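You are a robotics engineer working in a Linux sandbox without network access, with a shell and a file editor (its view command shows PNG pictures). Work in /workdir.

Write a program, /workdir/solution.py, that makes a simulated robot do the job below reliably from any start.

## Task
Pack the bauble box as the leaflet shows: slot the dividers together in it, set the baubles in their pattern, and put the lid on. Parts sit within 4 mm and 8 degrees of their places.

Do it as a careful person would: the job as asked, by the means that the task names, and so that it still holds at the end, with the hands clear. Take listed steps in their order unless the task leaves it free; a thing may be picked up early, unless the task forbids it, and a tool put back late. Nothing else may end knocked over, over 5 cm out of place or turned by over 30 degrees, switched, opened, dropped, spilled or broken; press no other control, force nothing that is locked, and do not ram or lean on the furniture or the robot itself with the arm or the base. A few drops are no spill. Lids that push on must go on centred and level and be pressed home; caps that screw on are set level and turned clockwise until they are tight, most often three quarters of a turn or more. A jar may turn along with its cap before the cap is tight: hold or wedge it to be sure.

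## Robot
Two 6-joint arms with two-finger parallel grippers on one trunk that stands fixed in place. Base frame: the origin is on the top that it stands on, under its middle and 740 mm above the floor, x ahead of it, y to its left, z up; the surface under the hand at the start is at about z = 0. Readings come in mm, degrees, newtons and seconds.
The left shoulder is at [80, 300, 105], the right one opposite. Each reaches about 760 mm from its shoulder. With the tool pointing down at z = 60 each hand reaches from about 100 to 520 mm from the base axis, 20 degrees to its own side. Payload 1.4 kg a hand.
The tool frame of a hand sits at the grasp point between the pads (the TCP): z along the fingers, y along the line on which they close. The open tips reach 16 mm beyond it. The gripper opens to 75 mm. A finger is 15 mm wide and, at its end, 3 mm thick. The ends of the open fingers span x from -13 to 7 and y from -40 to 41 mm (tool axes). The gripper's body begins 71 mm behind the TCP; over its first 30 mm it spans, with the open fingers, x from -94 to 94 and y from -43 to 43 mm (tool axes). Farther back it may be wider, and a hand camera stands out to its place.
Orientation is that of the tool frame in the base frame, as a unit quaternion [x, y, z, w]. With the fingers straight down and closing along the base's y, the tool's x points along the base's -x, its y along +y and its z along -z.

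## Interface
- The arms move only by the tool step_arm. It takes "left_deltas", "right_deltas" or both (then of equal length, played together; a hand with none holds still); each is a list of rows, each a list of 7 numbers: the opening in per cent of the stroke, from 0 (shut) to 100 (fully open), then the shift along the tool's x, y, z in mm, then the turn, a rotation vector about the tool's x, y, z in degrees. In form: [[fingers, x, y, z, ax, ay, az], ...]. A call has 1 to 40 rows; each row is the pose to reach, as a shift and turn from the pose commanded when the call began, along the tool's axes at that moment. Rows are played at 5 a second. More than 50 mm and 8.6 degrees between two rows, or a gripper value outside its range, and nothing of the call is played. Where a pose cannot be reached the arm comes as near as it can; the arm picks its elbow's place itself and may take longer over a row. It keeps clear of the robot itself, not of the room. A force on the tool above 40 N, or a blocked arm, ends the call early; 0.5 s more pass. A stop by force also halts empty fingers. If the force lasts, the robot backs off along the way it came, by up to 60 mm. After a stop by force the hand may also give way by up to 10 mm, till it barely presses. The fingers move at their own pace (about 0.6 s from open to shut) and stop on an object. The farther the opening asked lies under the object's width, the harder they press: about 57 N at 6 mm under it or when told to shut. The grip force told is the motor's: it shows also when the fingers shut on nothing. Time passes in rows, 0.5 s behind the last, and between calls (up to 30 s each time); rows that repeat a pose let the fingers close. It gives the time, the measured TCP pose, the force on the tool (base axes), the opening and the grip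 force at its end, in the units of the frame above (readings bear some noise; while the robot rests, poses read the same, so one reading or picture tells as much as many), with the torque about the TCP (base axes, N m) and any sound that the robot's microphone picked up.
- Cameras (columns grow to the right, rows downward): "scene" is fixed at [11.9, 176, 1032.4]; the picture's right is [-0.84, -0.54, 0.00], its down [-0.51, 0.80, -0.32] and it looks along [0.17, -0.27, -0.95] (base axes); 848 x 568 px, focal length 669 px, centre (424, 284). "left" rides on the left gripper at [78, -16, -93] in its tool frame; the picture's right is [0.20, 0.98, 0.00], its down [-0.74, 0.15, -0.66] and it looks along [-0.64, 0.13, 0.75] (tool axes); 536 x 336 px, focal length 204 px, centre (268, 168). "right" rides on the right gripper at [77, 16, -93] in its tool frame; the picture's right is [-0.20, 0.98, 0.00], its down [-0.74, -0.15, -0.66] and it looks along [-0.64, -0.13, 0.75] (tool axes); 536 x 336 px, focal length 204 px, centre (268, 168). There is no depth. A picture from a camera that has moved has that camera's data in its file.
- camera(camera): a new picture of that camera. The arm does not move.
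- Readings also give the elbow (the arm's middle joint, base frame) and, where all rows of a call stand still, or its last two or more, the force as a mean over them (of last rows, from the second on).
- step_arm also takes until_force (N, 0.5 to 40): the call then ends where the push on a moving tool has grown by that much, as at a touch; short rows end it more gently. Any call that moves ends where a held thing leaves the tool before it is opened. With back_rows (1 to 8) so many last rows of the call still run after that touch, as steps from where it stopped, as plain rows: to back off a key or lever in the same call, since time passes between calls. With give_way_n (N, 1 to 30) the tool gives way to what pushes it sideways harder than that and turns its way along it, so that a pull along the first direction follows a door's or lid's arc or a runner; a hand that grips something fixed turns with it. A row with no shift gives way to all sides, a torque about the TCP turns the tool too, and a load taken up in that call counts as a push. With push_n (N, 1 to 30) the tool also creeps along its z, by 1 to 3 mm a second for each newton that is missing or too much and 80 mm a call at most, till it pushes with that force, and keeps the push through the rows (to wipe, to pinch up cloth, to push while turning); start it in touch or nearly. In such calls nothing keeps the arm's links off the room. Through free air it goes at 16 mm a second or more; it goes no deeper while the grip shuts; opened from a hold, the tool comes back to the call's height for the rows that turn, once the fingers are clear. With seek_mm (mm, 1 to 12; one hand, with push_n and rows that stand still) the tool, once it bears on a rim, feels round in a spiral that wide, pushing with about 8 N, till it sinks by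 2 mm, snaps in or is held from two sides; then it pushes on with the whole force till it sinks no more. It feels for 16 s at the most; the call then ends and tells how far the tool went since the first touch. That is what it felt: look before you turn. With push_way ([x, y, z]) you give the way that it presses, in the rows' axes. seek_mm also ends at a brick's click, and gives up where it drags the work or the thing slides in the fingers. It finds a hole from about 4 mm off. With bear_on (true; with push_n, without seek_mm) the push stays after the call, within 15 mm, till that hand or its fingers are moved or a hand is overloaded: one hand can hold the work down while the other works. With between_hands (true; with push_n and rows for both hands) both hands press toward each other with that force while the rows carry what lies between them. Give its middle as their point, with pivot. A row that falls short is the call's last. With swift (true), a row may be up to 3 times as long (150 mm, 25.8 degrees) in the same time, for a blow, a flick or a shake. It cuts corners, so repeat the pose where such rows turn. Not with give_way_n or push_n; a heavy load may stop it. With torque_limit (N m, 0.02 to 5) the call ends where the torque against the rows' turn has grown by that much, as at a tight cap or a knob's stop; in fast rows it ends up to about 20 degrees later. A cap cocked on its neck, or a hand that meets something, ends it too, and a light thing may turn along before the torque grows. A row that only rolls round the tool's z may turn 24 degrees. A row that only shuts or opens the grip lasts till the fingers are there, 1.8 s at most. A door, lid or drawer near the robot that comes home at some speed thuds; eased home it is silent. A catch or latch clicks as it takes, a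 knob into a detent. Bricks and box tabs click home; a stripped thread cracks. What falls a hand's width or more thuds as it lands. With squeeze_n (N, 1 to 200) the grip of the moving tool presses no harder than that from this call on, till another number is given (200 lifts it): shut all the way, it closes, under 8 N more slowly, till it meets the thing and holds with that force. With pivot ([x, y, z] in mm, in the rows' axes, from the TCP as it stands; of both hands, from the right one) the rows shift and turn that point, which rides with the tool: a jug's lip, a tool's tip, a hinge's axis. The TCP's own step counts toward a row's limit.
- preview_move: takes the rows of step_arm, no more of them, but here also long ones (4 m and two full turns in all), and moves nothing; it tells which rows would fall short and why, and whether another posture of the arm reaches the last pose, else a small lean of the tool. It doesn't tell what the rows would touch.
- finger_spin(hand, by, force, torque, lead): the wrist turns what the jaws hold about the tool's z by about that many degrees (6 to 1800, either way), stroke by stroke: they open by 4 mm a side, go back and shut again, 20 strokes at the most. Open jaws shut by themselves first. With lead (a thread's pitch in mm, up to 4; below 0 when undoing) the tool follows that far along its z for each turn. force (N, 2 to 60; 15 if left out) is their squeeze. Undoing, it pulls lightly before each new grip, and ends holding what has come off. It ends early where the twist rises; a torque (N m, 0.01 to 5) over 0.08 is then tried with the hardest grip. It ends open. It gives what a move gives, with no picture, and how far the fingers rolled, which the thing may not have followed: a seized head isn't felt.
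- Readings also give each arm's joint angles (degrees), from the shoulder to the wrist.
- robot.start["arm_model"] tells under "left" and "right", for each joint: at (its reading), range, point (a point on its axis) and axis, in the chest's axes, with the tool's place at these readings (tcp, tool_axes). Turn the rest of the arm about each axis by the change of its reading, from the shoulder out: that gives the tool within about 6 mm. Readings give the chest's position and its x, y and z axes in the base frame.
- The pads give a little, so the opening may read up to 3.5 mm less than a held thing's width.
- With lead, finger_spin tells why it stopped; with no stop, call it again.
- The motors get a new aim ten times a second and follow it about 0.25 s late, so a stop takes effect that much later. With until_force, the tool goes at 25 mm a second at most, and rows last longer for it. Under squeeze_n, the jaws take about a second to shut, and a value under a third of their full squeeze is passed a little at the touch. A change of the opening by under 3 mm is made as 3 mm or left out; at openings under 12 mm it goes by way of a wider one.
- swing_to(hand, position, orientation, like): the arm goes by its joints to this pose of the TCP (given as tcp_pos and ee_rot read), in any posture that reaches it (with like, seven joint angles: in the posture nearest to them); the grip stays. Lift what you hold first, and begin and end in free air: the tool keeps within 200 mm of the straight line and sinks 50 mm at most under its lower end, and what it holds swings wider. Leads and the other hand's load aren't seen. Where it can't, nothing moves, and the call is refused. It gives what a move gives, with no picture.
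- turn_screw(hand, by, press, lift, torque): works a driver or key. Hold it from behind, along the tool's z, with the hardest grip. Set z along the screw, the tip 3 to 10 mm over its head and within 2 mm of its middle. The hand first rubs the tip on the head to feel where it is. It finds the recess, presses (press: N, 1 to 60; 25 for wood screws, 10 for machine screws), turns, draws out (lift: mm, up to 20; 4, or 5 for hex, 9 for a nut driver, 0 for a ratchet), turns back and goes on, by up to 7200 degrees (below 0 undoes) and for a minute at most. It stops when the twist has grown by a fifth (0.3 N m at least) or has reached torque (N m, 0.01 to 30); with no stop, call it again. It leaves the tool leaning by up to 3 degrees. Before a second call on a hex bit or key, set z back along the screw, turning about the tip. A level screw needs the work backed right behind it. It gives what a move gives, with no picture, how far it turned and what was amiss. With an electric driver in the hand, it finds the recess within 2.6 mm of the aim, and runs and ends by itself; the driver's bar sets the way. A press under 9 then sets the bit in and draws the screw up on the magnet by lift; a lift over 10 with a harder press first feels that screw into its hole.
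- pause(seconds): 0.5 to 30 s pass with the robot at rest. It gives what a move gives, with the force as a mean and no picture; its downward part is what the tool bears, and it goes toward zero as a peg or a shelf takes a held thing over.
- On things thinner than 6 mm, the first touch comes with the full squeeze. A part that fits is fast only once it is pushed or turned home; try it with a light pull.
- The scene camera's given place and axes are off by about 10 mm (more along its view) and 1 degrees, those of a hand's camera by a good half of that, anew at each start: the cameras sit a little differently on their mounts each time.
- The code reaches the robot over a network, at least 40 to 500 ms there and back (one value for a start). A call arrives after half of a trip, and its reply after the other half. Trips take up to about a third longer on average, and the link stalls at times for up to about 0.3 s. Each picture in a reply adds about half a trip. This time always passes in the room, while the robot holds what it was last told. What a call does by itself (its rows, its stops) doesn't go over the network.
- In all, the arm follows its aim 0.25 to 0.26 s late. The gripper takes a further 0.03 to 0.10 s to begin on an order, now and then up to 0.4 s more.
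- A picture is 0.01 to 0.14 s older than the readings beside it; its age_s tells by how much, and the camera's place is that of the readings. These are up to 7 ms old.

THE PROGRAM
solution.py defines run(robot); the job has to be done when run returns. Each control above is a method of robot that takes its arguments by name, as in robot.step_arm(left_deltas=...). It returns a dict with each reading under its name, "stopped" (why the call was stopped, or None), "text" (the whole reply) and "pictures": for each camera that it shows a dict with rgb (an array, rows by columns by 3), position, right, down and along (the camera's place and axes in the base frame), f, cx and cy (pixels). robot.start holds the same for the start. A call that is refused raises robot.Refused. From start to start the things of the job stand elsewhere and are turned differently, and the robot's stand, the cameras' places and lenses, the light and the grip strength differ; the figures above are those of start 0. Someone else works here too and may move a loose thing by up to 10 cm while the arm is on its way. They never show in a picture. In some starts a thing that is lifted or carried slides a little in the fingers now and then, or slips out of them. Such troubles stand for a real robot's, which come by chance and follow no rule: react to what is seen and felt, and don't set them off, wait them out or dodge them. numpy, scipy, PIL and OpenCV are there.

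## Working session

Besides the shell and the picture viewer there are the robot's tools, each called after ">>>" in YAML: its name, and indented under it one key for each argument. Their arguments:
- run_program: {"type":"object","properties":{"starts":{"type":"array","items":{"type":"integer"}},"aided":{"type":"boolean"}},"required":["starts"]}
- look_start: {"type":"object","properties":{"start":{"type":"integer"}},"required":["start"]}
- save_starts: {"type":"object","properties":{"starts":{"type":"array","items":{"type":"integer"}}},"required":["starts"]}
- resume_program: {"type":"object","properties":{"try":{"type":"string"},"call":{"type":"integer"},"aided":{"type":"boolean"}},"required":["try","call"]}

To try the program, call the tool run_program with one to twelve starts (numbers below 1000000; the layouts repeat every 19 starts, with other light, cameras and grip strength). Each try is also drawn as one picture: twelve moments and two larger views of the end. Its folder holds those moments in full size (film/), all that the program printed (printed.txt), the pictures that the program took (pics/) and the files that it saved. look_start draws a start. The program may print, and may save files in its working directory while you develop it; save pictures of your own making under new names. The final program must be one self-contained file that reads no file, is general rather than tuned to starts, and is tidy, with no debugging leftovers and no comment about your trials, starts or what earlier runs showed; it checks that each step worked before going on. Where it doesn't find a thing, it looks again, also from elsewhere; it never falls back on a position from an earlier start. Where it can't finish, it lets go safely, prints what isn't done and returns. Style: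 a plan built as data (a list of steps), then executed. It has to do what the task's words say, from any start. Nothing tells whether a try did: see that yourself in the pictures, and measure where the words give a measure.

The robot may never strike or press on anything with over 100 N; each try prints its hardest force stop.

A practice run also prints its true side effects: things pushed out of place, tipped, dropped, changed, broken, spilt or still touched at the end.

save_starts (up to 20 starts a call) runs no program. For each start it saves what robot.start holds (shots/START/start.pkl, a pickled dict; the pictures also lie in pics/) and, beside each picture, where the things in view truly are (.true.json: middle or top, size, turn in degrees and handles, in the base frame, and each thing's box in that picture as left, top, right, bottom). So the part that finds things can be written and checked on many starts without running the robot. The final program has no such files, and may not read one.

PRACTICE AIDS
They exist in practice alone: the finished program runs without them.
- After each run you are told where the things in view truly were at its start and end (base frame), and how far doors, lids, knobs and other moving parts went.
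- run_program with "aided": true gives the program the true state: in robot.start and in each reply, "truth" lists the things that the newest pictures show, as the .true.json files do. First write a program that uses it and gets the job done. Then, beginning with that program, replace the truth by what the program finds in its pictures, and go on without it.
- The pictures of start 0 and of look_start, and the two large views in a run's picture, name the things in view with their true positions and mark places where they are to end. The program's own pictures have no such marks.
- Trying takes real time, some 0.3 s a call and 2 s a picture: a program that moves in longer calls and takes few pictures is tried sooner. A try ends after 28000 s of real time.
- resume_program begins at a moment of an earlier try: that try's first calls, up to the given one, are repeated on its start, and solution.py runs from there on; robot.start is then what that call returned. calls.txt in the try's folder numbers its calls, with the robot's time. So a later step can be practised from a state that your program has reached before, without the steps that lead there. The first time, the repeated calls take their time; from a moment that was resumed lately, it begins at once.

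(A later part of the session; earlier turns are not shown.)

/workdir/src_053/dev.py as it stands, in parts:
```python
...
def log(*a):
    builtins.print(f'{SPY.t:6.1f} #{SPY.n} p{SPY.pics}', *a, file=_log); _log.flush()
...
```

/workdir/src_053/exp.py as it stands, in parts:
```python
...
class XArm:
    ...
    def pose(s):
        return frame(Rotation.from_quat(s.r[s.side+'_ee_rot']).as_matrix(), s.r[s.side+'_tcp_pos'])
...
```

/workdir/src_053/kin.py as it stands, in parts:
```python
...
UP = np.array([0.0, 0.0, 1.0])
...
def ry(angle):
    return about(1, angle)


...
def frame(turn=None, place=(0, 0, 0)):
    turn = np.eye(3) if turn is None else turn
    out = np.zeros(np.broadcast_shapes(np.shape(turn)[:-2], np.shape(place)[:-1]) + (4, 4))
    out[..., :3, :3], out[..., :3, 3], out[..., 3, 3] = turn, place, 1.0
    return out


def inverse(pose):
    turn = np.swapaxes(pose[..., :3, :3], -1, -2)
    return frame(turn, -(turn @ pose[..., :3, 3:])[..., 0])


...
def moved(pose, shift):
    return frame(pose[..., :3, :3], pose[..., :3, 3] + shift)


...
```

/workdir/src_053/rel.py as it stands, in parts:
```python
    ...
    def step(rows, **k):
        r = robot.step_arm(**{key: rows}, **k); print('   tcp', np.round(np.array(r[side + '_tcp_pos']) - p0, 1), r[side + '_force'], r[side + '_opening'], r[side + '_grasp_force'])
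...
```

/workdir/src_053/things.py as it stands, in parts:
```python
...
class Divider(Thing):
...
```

```bash
cd /workdir; cat src/arm.py; cat src/box.py
```

```text
# Moving an arm.


class Failure(Exception):
    """A step didn't work out; it may be tried again."""


class Arm:
    """One arm, moved in true joint angles: the calibration and the joints' friction are allowed for."""

    JOINT_PACE = np.array([7.0, 7.0, 8.0, 8.0, 8.0, 8.0])
    STIFFNESS = np.array([80.0, 80.0, 80.0, 40.0, 20.0, 20.0])
    IN_THE_OPEN = np.array([20.0, -12.0, 98.0, 72.0, 90.0])
    GUARDED = np.array([[41, 13, -145, 31], [-40, 0, -119, 56], [-9, -32, -85, 22], [-19, 22, -98, 36]], float)
    BOWS = sorted(itertools.product((-10, 0, 6, 12, 20, 30, 42), (-40, -26, -14, 0, 5, 14, 26)), key=np.linalg.norm)

    def __init__(self, robot, side):
        self.robot, self.side, self.motors = robot, side, Chain(side)
        self.friction, self.sag = np.array([0.25, 0.65, 0.6, 0.3, 0.4, 0.3]), np.zeros(6)
        self.slack, self.read, self.held, self.fellow, self.adrift = 0.0, None, None, None, False
        self.take(robot.start)
        self.aim, self.grip = self.motors.tool(self.read), min(self.opening, 75.0)
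        self.given_mount, self.balance = inverse(self.aim) @ picture_pose(robot.start["pictures"][side]), Balance()
        self.correct(np.zeros(len(Errors.SPREAD)))

    def errors_for(self, values):
        return Errors(values, self.motors, self.given_mount)

    def correct(self, values):
        self.errors = self.errors_for(values)
        self.chain, self.mount = Chain(self.side, self.errors.stand), self.errors.mount

    def take(self, reply):
        """Keeps the readings of a reply."""
        read = np.delete(reply[f"{self.side}_joint angles"], 2).astype(float)
        finer = self.motors.solve(frame(self.motors.tool(read)[:3, :3], reply[f"{self.side}_tcp_pos"]))
        read = finer if np.abs(finer - read).max() < 0.3 else read
        if self.read is not None:
            self.slack = self.slack_after(self.slack, read[0] - self.read[0])
        self.read, self.opening, self.stopped = read, float(reply[f"{self.side}_opening"]), reply.get("stopped")
        if f"{self.side} hand out of reach" in reply.get("text", ""):
            self.stopped = self.stopped or "out of reach"

    @staticmethod
    def slack_after(slack, turn):
        return float(np.clip(slack - turn / Errors.PLAY, -1.0, 1.0))

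    def read_for(self, q, slack=0.0):
        """The readings at true joint angles."""
        return q - self.errors.offsets(q - self.errors.offsets(q), slack)

    @property
    def joints(self):
        return self.read + self.errors.offsets(self.read, self.slack)

    @property
    def pose(self):
        return self.chain.tool(self.joints)

    def margin(self, q):
        """How far true joint angles keep from the ends of their ranges."""
        read = self.read_for(q)
        return np.minimum(read - Chain.LOW, Chain.HIGH - read).min(axis=-1)

    def above(self, pose, height):
        """A tool pose raised by a height, and leant out a little if the arm is at the end of its range there.

        Near the arm's foot, fingers that point back are drawn out and straightened on the way.
        """
        near = np.linalg.norm((pose[..., :3, 3] - self.chain.base)[..., :2], axis=-1) < 150.0
        out = height * near * np.maximum(pose[..., 2, 0], 0.0) / np.maximum(-pose[..., 2, 2], 0.5)
        shift = np.multiply.outer(height, UP) - out[..., None] * unit(pose[..., :3, 2] * [1, 1, 0])
        pose = frame(pose[..., :3, :3] @ ry(-0.3 * out), pose[..., :3, 3] + shift)
        read, pivot = self.read_for(self.chain.solve(pose)), 30.0 * UP
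        lean = np.clip(np.maximum(read[..., 3] - 85.0, (36.0 - read[..., 2]) / 4), 0.0, 0.09 * height)
        plane = rz(self.chain.sign * read[..., 0])
        turn = plane @ ry(-lean) @ np.swapaxes(plane, -1, -2) @ pose[..., :3, :3]
        return frame(turn, apply(pose, pivot) - turn @ pivot)

    def balls(self, opening, loaded=True):
        hand = hand_balls(opening, self.motors.sign)
        return np.vstack([hand, self.held.balls()]) if self.held and loaded else hand

    def clearance(self, q, solids, opening=None, loaded=True):
        """Least gap of hand, load and forearm to the solids and the arm's upper part, and of the wrist to its axis."""
        tool = self.chain.tool(q)
        built = self.motors.solve(tool)
        _, elbow, hinge, _ = self.motors.links(built)
        balls = self.balls(self.opening if opening is None else opening, loaded)
        hand = (solids.gaps(apply(tool, balls[:, :3])) - balls[:, 3]).min(axis=-1)
        forearm = solids.gaps(np.stack([hinge, (hinge + elbow) / 2, elbow], axis=-2)) - [70.0, 45.0, 45.0]
        own = self.motors.from_upper_arm(built, balls, 0.0) - 30.0
        guarded = self.motors.from_upper_arm(self.read_for(q), self.GUARDED * [1, self.motors.sign, 1, 1], 75.0)
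        wrist = np.linalg.norm((apply(tool, Chain.WRIST_IN_TOOL) - self.chain.base)[..., :2], axis=-1) - 35.0
        return np.min([hand, forearm.min(axis=-1), own, guarded, wrist], axis=0)

    def solids(self, q, berth=45.0):
        """The arm's links and its hand, with a berth around them."""
        shoulder, elbow, hinge, tool = self.chain.links(q)
        joints = [shoulder, elbow, hinge, apply(tool, [-44, 0, -110])]
        return ([rod(a, b, 48.0 + berth) for a, b in zip(joints, joints[1:])]
                + [(tool @ frame(None, [3, 0, -60]), (90, 60, 65), 10.0 + berth)])

    def swing(self, q):
        """Goes to joint angles by the robot's own means, which also fixes the commanded pose."""
        read = self.read_for(q)
        aim = self.motors.tool(read)
        self.take(self.robot.swing_to(hand=self.side, position=aim[:3, 3].tolist(), like=np.insert(read, 2, 0).tolist(),
                                      orientation=Rotation.from_matrix(aim[:3, :3]).as_quat().tolist()))
        self.aim, self.adrift = self.motors.tool(self.read) if self.stopped else aim, bool(self.stopped)

    def send(self, aims, **options):
        """Plays motor angles, a row each; false if the robot stopped."""
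        poses, last = [], self.motors.solve(self.aim)
        for aim in aims:
            for count in itertools.count(1):
                part = self.motors.tool(np.linspace(last, aim, count + 1))
                if (strides(part) < [8.5, 49.0]).all():
                    break
            poses, last = poses + list(part[1:]), aim
        while poses:
            steps = np.array([offset_from(self.aim, pose) for pose in poses[:40]])
            count = int(np.argmax(np.r_[np.linalg.norm(steps[:, :3], axis=1) > 165.0, True]))
            rows = np.c_[np.full(count, self.grip / 0.75), steps[:count, 3:], steps[:count, :3]]
            self.take(self.robot.step_arm(**{f"{self.side}_deltas": rows.tolist()}, **options))
            if self.stopped:
                self.aim, self.adrift = self.motors.tool(self.read), True
                if self.held and "left the tool" in self.stopped:
                    raise Failure(f"{self.held.thing.name} has slipped out")
                return False
            self.aim, poses = poses[count - 1], poses[count:]
        return True

    def follow(self, path, free=True, **options):
        """Follows true joint angles, a row each. In free air it learns how far the joints trail."""
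        aims, last, slack, way = [], self.joints, self.slack, np.zeros(6)
        start = last
        for q in path:
            way, slack = np.clip(way + (q - last) / 0.12, -1, 1), self.slack_after(slack, q[0] - last[0])
            aims.append(self.read_for(q, slack) + self.sag + self.friction * way)
            last = q
        done = self.send(aims, **options)
        if done and free:
            short = np.clip(last - self.joints, -0.5, 0.5) * (np.abs(last - start) > 1.0) * (np.abs(way) == 1.0)
            self.friction = np.clip(self.friction + 0.12 * short * way, 0.1, 1.6)
            self.sag = np.clip(self.sag + 0.12 * short, -1.0, 1.0)
        return done

    def line(self, *poses, pace=12.0, free=True, **options):
        """Moves the tool in straight lines through the poses, at about so many mm a row."""
        path, last = [], self.pose
        for number, pose in enumerate(poses, 1):
            turn, shift = rotvec(last[:3, :3].T @ pose[:3, :3]), pose[:3, 3] - last[:3, 3]
            count = int(np.ceil(max(np.linalg.norm(shift), 2.5 * np.linalg.norm(turn), 0.1) / pace))
            for share in shares(count, number == len(poses)):
                path.append(self.chain.solve(frame(last[:3, :3] @ rot(turn * share), last[:3, 3] + shift * share)))
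            last = pose
        if self.margin(np.array(path)).min() < -1.0:
            raise Failure("a straight move is out of reach")
        return self.follow(path, free, **options)

    def settle(self, pose, across=0.9, height=1.3, tries=3):
        """Corrects the tool's place until it is near enough to the pose."""
        for _ in range(tries):
            miss = pose[:3, 3] - self.pose[:3, 3]
            if np.hypot(miss[0], miss[1]) < across and abs(miss[2]) < height:
                return True
            self.follow([self.chain.solve(pose)], False)
        return False

    def bowed(self, start, goal, solids, room=18.0):
        """A way between joint angles, bowed up, back or out as far as the solids ask for, and the room it spares."""
        share = np.linspace(0, 1, 25)[:, None]
        near = np.minimum(self.clearance(np.array([start, goal]), solids), room)
        wanted = np.minimum(np.minimum(near[0] + 150 * share, near[1] + 150 * (1 - share)), room)[:, 0] - 2.0
        bow = np.sin(np.pi / 2 * np.clip(np.minimum(share, 1 - share) / 0.3, 0, 1))
        best = None
        for lift, back in self.BOWS:
            path = start + (goal - start) * (share ** 2 * (3 - 2 * share) if lift or back else share)
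            path = path + bow * [0, -lift, back, 0, 0, 0]
            path[1:-1] += np.clip(self.read_for(path[1:-1]), Chain.LOW + 1, Chain.HIGH - 1) - self.read_for(path[1:-1])
            spare = (self.clearance(path, solids) - wanted).min()
            if best is None or spare > best[0]:
                best = spare, path
            if spare >= 0:
                break
        return best

    def route(self, goal, solids):
        """A way through the joints to the goal: direct, or else by way of a posture in the open."""
        spare, path = self.bowed(self.joints, goal, solids)
        if spare < -4.0:
            middle = np.r_[self.IN_THE_OPEN, (self.joints[5] + goal[5]) / 2]
            spares, legs = zip(self.bowed(self.joints, middle, solids), self.bowed(middle, goal, solids))
            if min(spares) > spare:
                spare, path = min(spares), np.vstack(legs)
        if spare < -12.0:
            raise Failure("no clear way for the arm")
        return path

    def go(self, goal, solids, **options):
        """Moves through free air to a tool pose or to joint angles."""
        path = self.route(self.chain.solve(goal) if goal.ndim == 2 else goal, solids)
        cost = np.c_[strides(self.chain.tool(path)) / [7.8, 42.0], np.abs(np.diff(path, axis=0)) / self.JOINT_PACE]
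        run = np.r_[0.0, np.cumsum(cost.max(axis=1) + 1e-6)]
        stops = run[-1] * shares(int(np.ceil(run[-1])), True)
        if not self.follow(np.column_stack([np.interp(stops, run, joint) for joint in path.T]), **options):
            raise Failure(f"the {self.side} arm stopped: {self.stopped}")
        if self.adrift or np.abs(path[-1] - self.joints).max() > 5.0:
            self.swing(path[-1])

    def set_grip(self, opening, **options):
        """Opens or shuts the fingers while the arm keeps its place, and waits till they rest."""
        self.grip, here = opening, self.read + self.sag
        for _ in range(4):
            before = self.opening
            self.send([here], **options)
            if min(abs(self.opening - before), abs(self.opening - opening) - 1.0) < 0.8:
                break

    def yielding(self, force):
        """How far the motors' aims must lie beyond the joints for the tool to push with a force."""
        places = self.chain.tool(self.joints + np.vstack([np.zeros(6), 0.01 * np.eye(6)]))[:, :3, 3]
        return np.degrees(np.degrees((places[1:] - places[0]) / 10.0) @ force / self.STIFFNESS)

    def press(self, force, rows=2):
        """Pushes down with about so many newtons, and eases off again."""
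        here, beyond = self.read + self.sag, self.yielding(-force * UP)
        done = self.send([here + share * beyond for share in [0.25, 0.5, 0.75] + [1.0] * rows])
        lowest = self.pose
        self.send([self.read + self.sag + share * beyond for share in (0.5 * done, 0.0)])
        return lowest

    def look(self):
        view = View(self.robot.camera(camera=self.side)["pictures"][self.side], self.balance, self.opening)
        view.pose, view.tool, view.arm, view.state = self.pose @ self.mount, self.pose, self, (self.read, self.slack)
        view.other_joints = self.fellow.joints
        return view


def strides(poses):
    """The turn and the shift from each pose to the next."""
    return np.linalg.norm(np.reshape([offset_from(a, b) for a, b in zip(poses, poses[1:])], (-1, 2, 3)), axis=2)


def shares(count, ease):
    """Parts of a way for so many rows; eased, one more row slows down at the end."""
    if not ease:
        return np.arange(1, count + 1) / count
    return np.r_[np.arange(1, count) / count, 1.0 - 0.25 / count, 1.0]


# Seeing the box.

BOX_HALF, BOX_INNER, BOX_HEIGHT, BOX_FLOOR = 72.0, 69.0, 54.0, 4.0
LANE, CELLS = 23.5, 47.0


def top_edges(middle, height, colour, weight):
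    """Both edges of the pale tops of four walls that stand so far from the box's middle."""
    edges = []
    for turn in (0, 90, 180, 270):
        for out in (1, -1):
            x = middle + 1.5 * out
            a, b, way = np.array([[x, -66, height], [x, 66, height], [out, 0, 0]]) @ rz(turn).T
            edges.append(Edge(a, b, way, colour, 1, weight))
    return edges


def wall_blocks():
    blocks = []
    for side in (-1, 1):
        low, high = sorted((side * BOX_INNER, side * BOX_HALF))
        blocks += [[[low, -BOX_HALF, 0], [high, BOX_HALF, BOX_HEIGHT]],
                   [[-BOX_HALF, low, 0], [BOX_HALF, high, BOX_HEIGHT]]]
    return blocks


def find_squares(view, image, z, half, band, count=3):
    """Likely poses of a level square whose border is bright in the image, best first."""
    laid, sight = view.from_above(image, z)
    laid, sight = (cv2.resize(part, None, fx=0.5, fy=0.5, interpolation=cv2.INTER_AREA) for part in (laid, sight))
    reach = int((half + band) * 0.72 / CELL) + 1
    spots = 2 * CELL * np.stack(np.meshgrid(*[np.arange(-reach, reach + 1)] * 2, indexing="ij"), axis=2)
    yaws, scores = np.arange(0.0, 90.0, 7.5), []
    for yaw in yaws:
        beyond = np.abs(spots @ rz(yaw)[:2, :2]).max(axis=2) - half
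        means = []
        for ring in (np.abs(beyond + band / 2 + 1) < band / 2, np.abs(beyond - band / 2 - 3) < band / 2):
            ring = ring.astype(np.float32) / ring.sum()
            means.append([cv2.filter2D(part, -1, ring, borderType=cv2.BORDER_CONSTANT) for part in (laid, sight)])
        (inner, inner_sight), (outer, outer_sight) = means
        scores.append((inner / (inner_sight + 0.02) - outer / (outer_sight + 0.02))
                      * np.sqrt(np.maximum(np.minimum(inner_sight, outer_sight), 0.0)))
    scores, found = np.array(scores), []
    for _ in range(count):
        turn, row, column = np.unravel_index(np.argmax(scores), scores.shape)
        if scores[turn, row, column] < 0.15:
            break
        found.append(flat_pose(*(MAP[0, 0] + CELL * (2 * np.array([row, column]) + 0.5)), z, yaws[turn]))
        scores[:, max(row - 5, 0):row + 6, max(column - 5, 0):column + 6] = 0.0
    return found


def fit_box(view, guess, rough, reaches, divided=False):
    """The box near a guess, or None. A rough view's own pose is not yet calibrated."""
    edges, blocks = top_edges(BOX_HALF - 1.5, BOX_HEIGHT, "plain" if divided else "pale", 1.0), ()
    if divided:
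        edges, blocks = edges + top_edges(LANE, BOX_FLOOR + DIVIDER_HEIGHT, "plain", 0.5), wall_blocks()
    spread = [6, 6, 10, 30, 30, 20] if rough else [0.2, 0.2, 10, 30, 30, 0.6]
    fit = Fit(view, inverse(view.pose) @ guess, edges, spread, reaches, view.covered(), blocks, glare=0.3)
    sides = fit.hits.reshape(-1, 4, 2).sum(axis=2) >= 10
    if fit.support < (0.65 if rough else 0.6 if divided else 0.45) or fit.hits.sum() < 70:
        return None
    if sides[0].sum() < (3 if rough else 1) or not sides[:, 0::2].any() or not sides[:, 1::2].any():
        return None
    level = angle_between(fit.place[:3, 2], UP) < (12 if rough else 2.5)
    return fit if level and abs(fit.place[2, 3]) < (45 if rough else 6) else None


def find_box(view, rough=False):
    """Searches the whole picture for the box."""
    inside = np.minimum(view.shade("plain") + 0.6 * (view.shade("red") + view.shade("green") + view.shade("gold")), 1)
    fits = []
    for rise in (0, -22, 22) if rough else (0,):
        for square in find_squares(view, inside, BOX_HEIGHT + rise, BOX_HALF, 14.0):
            fits.append(fit_box(view, moved(square, -BOX_HEIGHT * UP), rough, (18, 8, 3, 2)))
            if fits[-1] is not None and fits[-1].support > 0.7:
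                return fits[-1]
    return max((fit for fit in fits if fit is not None), key=lambda fit: fit.hits.sum(), default=None)


def lane_redness(view, place):
    """How red the guides look, if they run across the x of this pose of the box; and how many were in sight."""
    x, lane, side, z = grid((-66.5, 66.5), (-LANE, LANE), (-3.5, 3.5), np.arange(10.0, 40.0, 4.0))
    points = np.c_[x, lane + side, z]
    pixels = view.project(apply(place, points))
    eye = apply(inverse(place), view.pose[:3, 3])
    sight = view.clear(pixels) & ~shadowed(points, eye, wall_blocks())
    return sample(view.shade("red"), pixels)[sight].sum(), sight.sum()
```

```bash
cd /workdir; cat src/dev.py; cat tmp/t126.py tmp/t141.py; ls runs | tail -30
```

```text
import pickle, time, builtins, traceback
np.set_printoptions(precision=1, suppress=True, linewidth=200)
_log = None; LAST = {}
def log(*a):
    builtins.print(f'{SPY.t:6.1f} #{SPY.n} p{SPY.pics}', *a, file=_log); _log.flush()
class Keeper(pickle.Pickler):
    def persistent_id(s, o):
        if o is SPY or o is SPY._r: return 'robot'
        if isinstance(o, type) and globals().get(o.__name__) is o: return 'G:' + o.__name__
        if isinstance(o, Step): return f'S:{PLAN.index(o)}'
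        if callable(o) and not isinstance(o, type) and getattr(o, '__name__', '') == 'misses_of': return 'none'
def print(*a):
    builtins.print(*a); log('PRINT', *a)
    try: Keeper(open(f'state{SPY.n}.pkl', 'wb')).dump(SPY.W)
    except Exception as e: log('nodump', repr(e))
class Spy:
    """development only: logs every call"""
    def __init__(s, robot):
        s._r, s.start, s.Refused = robot, robot.start, robot.Refused
        s.truth, s.t, s.last = robot.start.get('truth'), robot.start['t'], robot.start
        s.f = open('log.pkl', 'wb'); s.calls = open('moves.pkl', 'wb'); s.n = 0; s.tags = []; s.W = None; s.pics = 0
    def __getattr__(s, name):
        def call(**kw):
            r = getattr(s._r, name)(**kw); s.n += 1; tag = '/'.join(s.tags[-2:])
            s.t = r.get('t', s.t)
            if name == 'camera':
                s.truth = r.get('truth'); c = kw['camera']; a = s.W.arms.get(c)
                pickle.dump(dict(tag=tag, cam=c, call=s.n, pic=r['pictures'][c], truth=s.truth, read=a and a.read, slack=a and a.slack, tool=a and a.pose,
                    camera=a and a.pose @ a.mount, given=a and a.given_mount, opening=a and a.opening, box=s.W.box,
                    held=a and a.held and (a.held.thing.name, a.held.in_hand)), s.f); s.f.flush(); s.pics += 1
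            elif name != 'preview_move':
                s.last = r
                pickle.dump((s.n, name, tag, kw, {k: v for k, v in r.items() if k not in ('pictures', 'truth')}), s.calls); s.calls.flush()
                extra = [l for l in r['text'].split('\n') if l and not l.startswith(('left_', 'right_', 'chest', 't:', 'stops so far', 'head pan')) and 'joints allow' not in l]
                if extra or r.get('stopped'): log('   !', r.get('stopped'), *extra)
            return r
        return call
def true_of(thing, pose):
    T = [t for t in SPY.truth or [] if thing.NAME in t['name'] and 'box' not in t['name'] and (thing.NAME == 'lid' or thing.colour in t['name'])]
    if not T: return ''
    c = apply(pose, [0, 0, {'divider': 20, 'bauble': 3, 'lid': 21}[thing.NAME]])
    t = min(T, key=lambda t: np.linalg.norm(t['centre'] - c))
    yaw = '' if thing.NAME == 'bauble' else f" dyaw {wrap(yaw_of(pose) - t['yaw'], 90):.1f}"
    return f"| est-true {c - t['centre']} tilt {angle_between(pose[:3, 2], UP):.0f}/{t['tilt']}{yaw}"
def in_box(thing, place):
    B = [t for t in SPY.truth or [] if t['name'] == 'bauble box']
    if not B: return ''
    yaw = yaw_of(SPY.W.box); box = flat_pose(*B[0]['centre'][:2], 0, yaw + wrap(B[0]['yaw'] - yaw, 90))
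    return 'SLOT' + true_of(thing, box @ place)
def spy_on(owner, name, after=None, tag=True):
    f = owner[name] if isinstance(owner, dict) else getattr(owner, name)
    def g(*a, **k):
        if tag: SPY.tags.append(name)
        r = 'EXC'
        try:
            r = f(*a, **k); return r
        finally:
            if tag: SPY.tags.pop()
            if after:
                try: after(r, *a, **k)
                except Exception as e: log('devlog', name, repr(e))
    if isinstance(owner, dict): owner[name] = g
    else: setattr(owner, name, g)
def _box(r, W, view, **k):
    B = [t for t in SPY.truth or [] if t['name'] == 'bauble box']
    if r is None: log('    box not seen')
    elif not B or np.linalg.norm(r[:2, 3] - B[0]['centre'][:2]) > 2 or abs(r[2, 3]) > 1.5: log('    box', r[:3, 3], f'yaw {yaw_of(r):.1f} tilt {angle_between(r[:3, 2], UP):.1f} lanes {W.lanes:.1f}', *[(t['centre'], t['yaw']) for t in B])
def _held(r, g):
    p = g.arm.pose @ g.in_hand; t = g.thing; x = ''
    if t.NAME == 'divider': x = 'SLID' if g.slid() else ''
    log('    held', f'open {g.arm.opening}', g.in_hand[:3, 3], true_of(t, p), x)
def _line(r, arm, *poses, **k):
    if SPY.tags[-1:] and SPY.tags[-1] in ('slide_home', 'wiggle', 'come_down') and np.abs(arm.pose[:3, 3] - poses[-1][:3, 3]).max() > 3.5: log('      line', SPY.tags[-1], f'z {poses[-1][2, 3]:.0f} miss', arm.pose[:3, 3] - poses[-1][:3, 3], offset_from(poses[-1], arm.pose)[:3], 'F', SPY.last[arm.side + '_force'])
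_run = run
def run(robot):
    global SPY, _log
    _log = open('dev.txt', 'w'); SPY = Spy(robot); G = globals()
    init = World.__init__
    def init2(W, *a): SPY.W = W; init(W, *a)
    World.__init__ = init2
    spy_on(Sphere, '__init__', lambda r, s, *a, **k: LAST.update(sphere=s), False)
    spy_on(G, 'best_axis', lambda r, e: LAST.update(axis=f'{angle_between(r, UP):.0f} ev {e.max():.1f}'), False)
    spy_on(World, 'calibrate'); spy_on(World, 'search')
    spy_on(World, 'survey', lambda r, W: [log('known', t.name, t.place, true_of(t, t.pose)) for t in W.loose] + [log('leaflet', W.leaflet_foot, 'left edge', W.left_edge)])
    spy_on(World, 'see_box', _box, False)
    spy_on(World, 'inspect', lambda r, W, t: log('  inspect', t.name, r, t.place, true_of(t, t.pose)))
    spy_on(G, 'pick', lambda r, W, g: log('  pick', r, g.arm.side, g.thing.name, f'cost {g.cost:.0f} rel {angle_between(g.in_hand[:3, 2], -UP):.0f} open {g.arm.opening}', g.arm.joints))
    spy_on(Grasp, 'look', _held, False)
    spy_on(G, 'bring_over', lambda r, W, g, p: log('  over', r is not None, g.arm.joints)); spy_on(G, 'put_down', lambda r, *a: log('  put_down', r))
    spy_on(G, 'roll_back', lambda r, *a: log('  roll_back', r)); spy_on(G, 'relay', lambda r, *a: log('  relay', r)); spy_on(G, 'come_down', lambda r, arm, pose, *a: log('     down', arm.pose[:3, 3] - pose[:3, 3]))
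    spy_on(G, 'empty_dimple', lambda r, v, d: log('    dimple', d, r))
    spy_on(G, 'slide_home', lambda r, *a: log('  slide_home', r)); spy_on(G, 'wiggle'); spy_on(Arm, 'line', _line, False)
    spy_on(Arm, 'press', lambda r, arm, *a: log('      press', r[:3, 3], 'after', arm.pose[:3, 3]))
    for K in (Divider, Bauble, Lid):
        spy_on(K, 'refit', lambda r, t, W, v: log('    refit', r, t.place, true_of(t, t.pose), f'raw {angle_between(best_axis(t.evidence), UP):.0f} ev {t.evidence.max():.2f} ' + ' '.join(f'{getattr(LAST["sphere"], k):.2f}' for k in ('sight', 'support', 'filled')) if t.NAME == 'bauble' else ''), False)
        spy_on(K, 'sits', lambda r, t, W, p: log('  sits', r, LAST.get('axis') if t.NAME == 'bauble' else t.place, in_box(t, p)))
    def stop(r, W, s):
        if SPY.pics > 300: raise SystemError('too long')
    _note = World.note
    def note(W, v): stop(0, 0, 0); _note(W, v)
    World.note = note
    spy_on(G, 'do', lambda r, W, s: log('STEP', s.name, r)); spy_on(World, 'box_stays', lambda r, W, v: log('    stays', r)); spy_on(G, 'recover', lambda r, *a, **k: log('  recover', r))
    if robot.start['t'] > 50:
        def resumed(W):
            W.calibrate(); T = {}
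            for arm in W.arms.values():
                W.go(arm, np.array([10.0, 0, 95, 70, 90, 0])); arm.look(); T.update({(t['name'], tuple(t['centre'])): t for t in SPY.truth})
            SPY.camera(camera='scene'); T.update({(t['name'], tuple(t['centre'])): t for t in SPY.truth})
            B = [t for t in T.values() if t['name'] == 'bauble box'][0]; W.box = flat_pose(*B['centre'][:2], 0, B['yaw']); W.lanes = 1.0
            for step in PLAN:
                c = apply(W.box @ step.place, [0, 0, {'divider': 20, 'bauble': 3, 'lid': 21}[step.kind.NAME]])
                if any(step.kind.NAME in t['name'] and 'box' not in t['name'] and np.linalg.norm(c - t['centre']) < 6 for t in T.values()):
                    W.packed[step] = step.kind(step.colour, W.box @ step.place, 1.0); W.done.add(step)
            for t in json.load(open(f"/workdir/shots/{int(os.getcwd().split('start')[-1].split('_')[0]) % 19}/pics/000_scene.true.json"))['things']:
                if 'divider' in t['name']: W.loose.append(Divider(t['name'].split()[0], flat_pose(*t['centre'][:2], 6, t['yaw'])))
            W.place_board('red'); W.place_board('green'); W.loose = []
            log('resumed with', len(W.packed), W.boards.keys()); W.search(W.all_known, 8)
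        import json, os
        World.survey = resumed
    if robot.start['t'] > 50:
        SPY.start = dict(robot.start); SPY.start['pictures'] = {}
        for c in ('left', 'right'):
            r = robot.camera(camera=c); SPY.start['pictures'][c] = r['pictures'][c]
            for k, v in r.items():
                if k != 'pictures': SPY.start.setdefault(k, v)
        log('start keys', list(SPY.start))
    try: _run(SPY)
    except Exception: print(traceback.format_exc())
    builtins.print('end t', SPY.t, 'pics', SPY.pics)
import glob, re, os
for f in sorted(glob.glob('/workdir/runs/0[2-5][0-9]_start*/dev.txt')):
    if int(f.split('/')[-2][:3]) < 27: continue
    cur = None
    for l in open(f):
        if ' pick ' in l and 'divider' in l: cur = dict(pick=l.split('the ')[1].split(' open')[0], ev=[])
        elif cur is not None:
            if 'line wiggle' in l or 'line slide_home' in l:
                m = re.search(r'line (\w+) z (\d+) miss \[\s*(\S+)\s+(\S+)\s+(\S+?)\s*\]', l)
                if m and float(m[5]) > 3.9: cur['ev'].append(f'{m[1][0]}{m[2]}+{float(m[5]):.0f}')
            elif 'slide_home False' in l: cur['ev'].append('FALSE')
            elif 'stays False' in l: cur['ev'].append('nostay')
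            elif 'sits False' in l: cur['ev'].append('NOSIT')
            elif 'STEP' in l:
                if cur['ev']: print(f.split('/')[-2], cur['pick'], ' '.join(cur['ev'])[:150])
                cur = None
import glob,re,os
n=0;slid=0
for d in sorted(glob.glob('/workdir/runs/0[2-5]*_start*')):
    if not os.path.exists(d+'/dev.txt') or os.path.basename(d)[:3] in ('047','048'): continue
    L=open(d+'/dev.txt').read().split('\n'); held=None; col=None; last=None;first=None
    for i,l in enumerate(L):
        m=re.search(r'pick None \w+ the (\w+) (\w+)',l)
        if m: col=m.group(1) if m.group(2)=='divider' else None; first=held; new=True
        if ' held open' in l: held=l
        if col and 'over True' in l and new:
            new=False; n+=1
            m=re.search(r'open ([\d.]+).*est-true \[([^\]]+)\] tilt (\d+)/(\d+)',held); m0=re.search(r'open ([\d.]+)',first)
            if m:
                e=[float(x) for x in m.group(2).split()]; t=int(m.group(4))-int(m.group(3))
                if t>=3 or e[2]>3:
                    slid+=1
                    out=[]
                    for k in L[i+1:]:
                        if 'slide_home' in k and 'line' not in k or 'hook' in k or 'sits' in k or 'stays' in k: out.append(' '.join(k.split()[3:5]))
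                        if 'line' in k and 'miss' in k: out.append(re.search(r'z (\d+) miss \[([^\]]+)\]',k).expand(r'\1')+'+'+re.search(r'miss \[([^\]]+)\]',k).group(1).split()[2])
                        if 'STEP' in k: break
                    print(os.path.basename(d),l.split()[1],col,'open',m0.group(1),m.group(1),e,'tilt',t,'|',' '.join(out)[:170])
print(n,slid)
4310_l
4311_l
4600_l
4602_l
4603_l
4609_l
4612_l
4613_l
4614_l
4615_l
4616_l
4617_l
4646_l
4653_l
4720_l
4721_l
4722_l
4723_l
4724_l
4725_l
5010_l
720_start3
820_start2
909_start5
910_start13
911_start0
912_start0
913_start5
916_start5
920_start11
```

```bash
cd /workdir/tmp; python3 t126.py | tail -70; python3 t141.py; grep -n -B3 -A45 "red divider in the first guides" ../runs/054_start226/dev.txt | head -110
```

```text
027_start40 red divider cost 6 rel 5 s85+5 w85+5 w85+5 w85+5 FALSE s43+4
027_start42 green divider cost 14 rel 40 s82+6 w82+6 w82+6 nostay s82+4 w82+5 w82+5 w82+4 FALSE
027_start43 red divider cost 3 rel 5 s74+12 w74+12
027_start46 red divider cost 3 rel 0 s43+5
027_start49 red divider cost 3 rel 0 s38+6
027_start49 red divider cost 3 rel 0 s38+6
029_start51 red divider cost 3 rel 5 s43+5
029_start51 green divider cost 13 rel 40 s80+4 nostay
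029_start53 red divider cost 3 rel 5 s53+7 w53+6 w53+6 s43+5
029_start56 red divider cost 3 rel 5 s42+5
029_start73 green divider cost 8 rel 0 s42+5
035_start1022 green divider cost 15 rel 30 s51+10
035_start68 red divider cost 3 rel 0 s39+7
043_start100 red divider cost 3 rel 5 s86+6 w86+6 w86+6 w86+6 FALSE s52+14 w52+12 w52+12 w52+11 FALSE
043_start103 green divider cost 15 rel 40 nostay
043_start107 red divider cost 2 rel 5 s84+6 w84+6 w84+6 w84+6 FALSE
043_start109 red divider cost 4 rel 5 s87+6 w87+6 w87+6 w87+6 FALSE s86+5 w86+6 w86+6 w86+6 FALSE s87+6 w87+5 w87+6 w87+5 FALSE s86+5 w86+5 w86+5 w86+5 FALSE s49+6 w49+7
043_start109 red divider cost 4 rel 5 s86+6 w86+6 w86+6 w86+6 FALSE s87+5 w87+6 w87+5 w87+6 FALSE s87+5 w87+6 w87+6 w87+5 FALSE s86+6 w86+6 w86+6 w86+5 FALSE
043_start109 red divider cost 4 rel 5 s85+4 w85+6 w85+5 w85+5 FALSE s85+6 w85+6 w85+5 w85+5 FALSE s86+4 w86+5 w86+5 w86+4 FALSE s85+5 w85+6 w85+5 w85+5 FALSE
043_start109 red divider cost 4 rel 5 s86+6 w86+6 w86+6 w86+6 FALSE s85+6 w85+6 w85+6 w85+6 FALSE s85+6 w85+6 w85+6 w85+5 FALSE s86+5 w86+6 w86+5 w86+5 FALSE s48+7 w48+7 w48+7 w48+7 FALSE
043_start110 red divider cost 3 rel 5 s42+4
043_start111 green divider cost 8 rel 0 s87+4
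046_start103 green divider cost 15 rel 40 nostay
046_start112 red divider cost 6 rel 10 s43+6
046_start112 green divider cost 8 rel 15 s87+5 w87+6 w87+5 w87+6 FALSE s87+5 w87+6 w87+6 w87+5 FALSE
046_start117 green divider cost 7 rel 15 s86+6 w86+5 w86+6 w86+5 FALSE s86+6 w86+6 w86+6 w86+5 FALSE
046_start53 red divider cost 3 rel 5 s53+11 w53+9 w53+8 w53+5 FALSE
047_start122 red divider cost 3 rel 0 s53+6 w53+5 s43+7
050_start210 green divider cost 16 rel 40 nostay
052_start100 green divider cost 8 rel 15 s86+6
052_start103 red divider cost 3 rel 0 s93+5
052_start103 green divider cost 19 rel 40 s80+5
052_start107 red divider cost 2 rel 5 s95+6
052_start107 green divider cost 6 rel 15 s84+5
052_start107 green divider cost 8 rel 15 s53+4
052_start112 green divider cost 8 rel 15 s85+5 s85+5 s85+5 s85+6 s85+5
052_start117 red divider cost 8 rel 15 s72+4
052_start117 green divider cost 10 rel 20 s86+5 s86+4 s86+6 s86+4 s86+5
052_start210 green divider cost 16 rel 40 nostay
052_start42 green divider cost 11 rel 30 s95+6 s52+9 w52+9 w52+9 w52+9 FALSE s95+5
052_start46 green divider cost 17 rel 40 s39+10 FALSE
052_start53 green divider cost 11 rel 25 s85+4 s52+10 w52+10 w52+10 w52+10 FALSE
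054_start1059 green divider cost 9 rel 15 s39+6
054_start1090 green divider cost 8 rel 15 s86+5
054_start226 red divider cost 6 rel 10 s51+13 w51+10 w51+9 w51+8 FALSE
054_start300 red divider cost 3 rel 5 s42+4
054_start302 red divider cost 6 rel 10 s42+6
054_start305 green divider cost 25 rel 45 nostay
022_start25 #118 green open 1.6 1.6 [1.3, -0.8, 3.8] tilt 1 | 38+4.3 slide_home True stays True sits True
027_start40 #105 green open 1.4 1.4 [0.9, -1.2, 3.4] tilt 1 | slide_home True stays True sits True
027_start49 #47 red open 1.7 1.7 [-1.0, -0.5, 5.8] tilt -1 | 38+6.4 slide_home True stays True sits True
027_start49 #75 red open 1.7 1.7 [-1.3, 0.1, 4.9] tilt -1 | 38+6.5 slide_home True stays True sits True
029_start53 #55 red open 1.9 1.5 [1.0, 1.0, 3.6] tilt 3 | 53+7.2 53+6. 53+5.5 43+5.4 slide_home True stays True sits True
035_start68 #67 red open 1.6 1.6 [-0.1, -1.6, 5.2] tilt -1 | 39+6.9 slide_home True stays True sits True
043_start100 #39 red open 1.7 1.4 [-0.2, -1.1, 5.1] tilt 4 | 86+6.4 86+6.4 86+6.5 86+6.5 slide_home False 52+13.9 52+12.5 52+12.1 52+11.3 slide_home False
046_start112 #75 red open 1.6 1.6 [0.6, -0.6, 3.4] tilt 3 | 43+5.9 slide_home True stays True sits True
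046_start53 #54 red open 1.5 1.5 [1.7, 0.9, 5.1] tilt 3 | 53+11.3 53+8.9 53+7.8 53+4.9 slide_home False stays True sits True
054_start1059 #130 green open 1.7 1.4 [-1.1, 0.3, 4.0] tilt 1 | 39+5.7 slide_home True stays True 56+5. sits True
054_start226 #94 red open 1.6 1.6 [0.7, -0.0, 4.3] tilt 4 | 51+13.1 51+10.5 51+9.2 51+8.5 slide_home False
390 11
33- 169.7 #75 p19      down [ 0.2 -0.3  2.9]
34- 172.5 #77 p19       press [264.6 165.5  60.8] after [264.6 165.3  61.3]
35- 177.6 #80 p20   sits True [276.6 164.1   4.2] SLOT| est-true [-0.5  0.6  0. ] tilt 0/0 dyaw 0.0
36: 177.6 #80 p20 STEP red divider in the first guides None
37- 181.6 #82 p21     refit True [474.4 388.7   6. ] | est-true [1.4 1.7 0. ] tilt 0/0 dyaw 0.1 
38- 181.6 #82 p21   inspect the red divider True [474.4 388.7   6. ] | est-true [1.4 1.7 0. ] tilt 0/0 dyaw 0.1
39- 186.4 #84 p22     refit False [474.4 388.7   6. ] | est-true [1.4 1.7 0. ] tilt 0/0 dyaw 0.1 
40- 193.2 #89 p22      down [-2.4 -0.2 -1.5]
41- 194.7 #91 p23     held open 1.6 [-7.2  0.  39. ] | est-true [0.7 1.6 0. ] tilt 0/1 dyaw -0.0 
42- 197.4 #92 p23   pick None left the red divider cost 6 rel 10 open 1.6 [-11.2  35.3  65.   77.4  80.4 -98.4]
43- 201.7 #94 p24     held open 1.6 [-7.2  0.  39. ] | est-true [ 0.7 -0.   4.3] tilt 1/5 dyaw -0.3 
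44- 201.7 #94 p24   over True [ 38.7   2.4 107.2  62.6  93.3  22.2]
45- 215.8 #103 p25     held open 1.6 [-7.2  0.  39. ] | est-true [ 1.6 -0.2  4.1] tilt 0/5 dyaw -0.3 
46- 215.8 #103 p25   over True [ 38.9   2.1 107.7  62.2  93.3  22.3]
47- 229.3 #112 p25       line slide_home z 51 miss [-0.3  0.1 13.1] [ 0.3 -1.1  0. ] F [0.3, 1.2, 11.4]
48- 232.4 #113 p25       line wiggle z 51 miss [ 2.7 -2.1 10.5] [ 0.4 -1.4  0. ] F [-0.7, 0.3, 9.9]
49- 235.3 #114 p25       line wiggle z 51 miss [ 2.8 -2.1  9.2] [ 0.4 -1.5  0.1] F [0.5, -1.0, 5.8]
50- 238.2 #115 p25       line wiggle z 51 miss [ 3.8 -2.8  8.5] [ 0.5 -1.6  0.2] F [2.4, -0.5, 3.7]
51- 238.2 #115 p25   slide_home False
52- 242.0 #118 p26     held open 1.6 [-7.2  0.  39. ] | est-true [ 1.1 -0.6  4.4] tilt 1/5 dyaw -0.2 
53- 242.0 #118 p26     box not seen
54- 246.5 #120 p27     held open 1.6 [-7.2  0.  39. ] | est-true [1.3 1.9 2.7] tilt 29/33 dyaw -0.1 
55- 246.5 #120 p27     box not seen
56- 246.5 #120 p27   over True [ 10.3  -8.4 114.6  74.4  70.7  92.1]
57- 246.5 #120 p27 STEP red divider in the second guides EXC
58- 246.5 #120 p27 PRINT red divider in the second guides: no camera can get a view of that place
59- 248.1 #121 p27   recover None
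60- 252.2 #123 p28     held open 1.6 [-7.2  0.  39. ] | est-true [1.2 0.2 3.9] tilt 0/4 dyaw -0.3 
61- 252.2 #123 p28     box [282.5 181.1   0.3] yaw 163.4 tilt 0.6 lanes 1.7 ([261.0, 144.0, 64.0], -17.0)
62- 254.8 #125 p29     held open 1.6 [-7.2  0.  39. ] | est-true [ 1.4 -0.3  3.7] tilt 1/5 dyaw -0.5 
63- 254.8 #125 p29     box not seen
64- 259.7 #127 p30     held open 1.6 [-7.2  0.  39. ] | est-true [0.5 2.8 3.2] tilt 29/33 dyaw 0.1 
65- 259.7 #127 p30     box not seen
66- 259.7 #127 p30   over True [  1.2  -8.8 114.9  74.5  70.9  93.2]
67- 259.7 #127 p30 STEP red divider in the second guides EXC
68- 259.7 #127 p30 PRINT red divider in the second guides: no camera can get a view of that place
69- 261.3 #128 p30   recover None
70- 265.7 #130 p31     held open 1.6 [-7.2  0.  39. ] | est-true [0.9 0.4 3.8] tilt 0/5 dyaw -0.6 
71- 265.7 #130 p31     box [286.4 164.8   0.2] yaw 164.3 tilt 0.3 lanes 1.7 ([279.0, 181.0, 64.0], -16.0)
72- 268.4 #132 p32     held open 1.6 [-7.2  0.  39. ] | est-true [1.7 0.3 4.4] tilt 1/5 dyaw 0.2 
73- 268.4 #132 p32     box [287.  149.7   0.2] yaw 165.1 tilt 0.0 lanes 1.7 ([280.0, 163.0, 59.0], -16.0)
74- 270.9 #134 p33     held open 1.6 [-7.2  0.  39. ] | est-true [ 1.  -0.1  4.3] tilt 0/5 dyaw 0.1 
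75- 270.9 #134 p33     box not seen
76- 275.3 #136 p34     held open 1.6 [-7.2  0.  39. ] | est-true [0.8 2.2 2.8] tilt 29/34 dyaw 0.4 
77- 275.3 #136 p34     box not seen
78- 275.3 #136 p34   over True [  7.9  -5.2 111.4  73.3  70.7  94.5]
79- 275.3 #136 p34 STEP red divider in the second guides EXC
80- 275.3 #136 p34 PRINT red divider in the second guides: no camera can get a view of that place
81- 283.7 #140 p35     held open 1.6 [-7.2  0.  39. ] | est-true [ 0.9 -0.4  4. ] tilt 5/8 dyaw -0.3 
```

```bash
cd /workdir; grep -n "DIVIDER_HALF *,\|DIVIDER_HALF =" src/divider.py | head -3
cat > src/inj3.py <<'EOF'


def _cocked(arm, put):
    import os
    s = int(os.getcwd().split('start')[-1].split('_')[0]); k = len(SPY.W.done)
    a = [[4.5, -4.5, 4.5, -4.5], [-4.5, 4.5, -4.5, 4.5], [6.5, -6.5, -6.5, 6.5]][s % 3][k]
    log('   INJ cock', a)
    pad = frame(None, [0, 0, 8.0])
    bad = moved(put @ pad @ frame(ry(a)) @ inverse(pad), -4.0 * UP)
    r = _set_in(arm, bad)
    h = arm.pose[2, 3] - bad[2, 3]
    log('   INJ height', round(h, 1), r)
    return h < 36
_set_in = Divider.set_in
Divider.set_in = staticmethod(_cocked)
_hook = hook_in
def hook_in(arm, a, b):
    SPY.tags.append('slide_home'); r = _hook(arm, a, b); SPY.tags.pop(); log('  hook', r); return r
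_do = do
def do(world, step):
    if step.kind is not Divider: raise SystemError('dividers done')
    _do(world, step)
EOF
./build.sh src/dev.py src/inj3.py
```

```text
5:DIVIDER_HALF, DIVIDER_HEIGHT, DIVIDER_THICK = 68.5, 40.0, 1.5
17:            ends = [[side * DIVIDER_HALF, y, z] for z in (low + 3.5, DIVIDER_HEIGHT - 2)]
2675 solution.py
```

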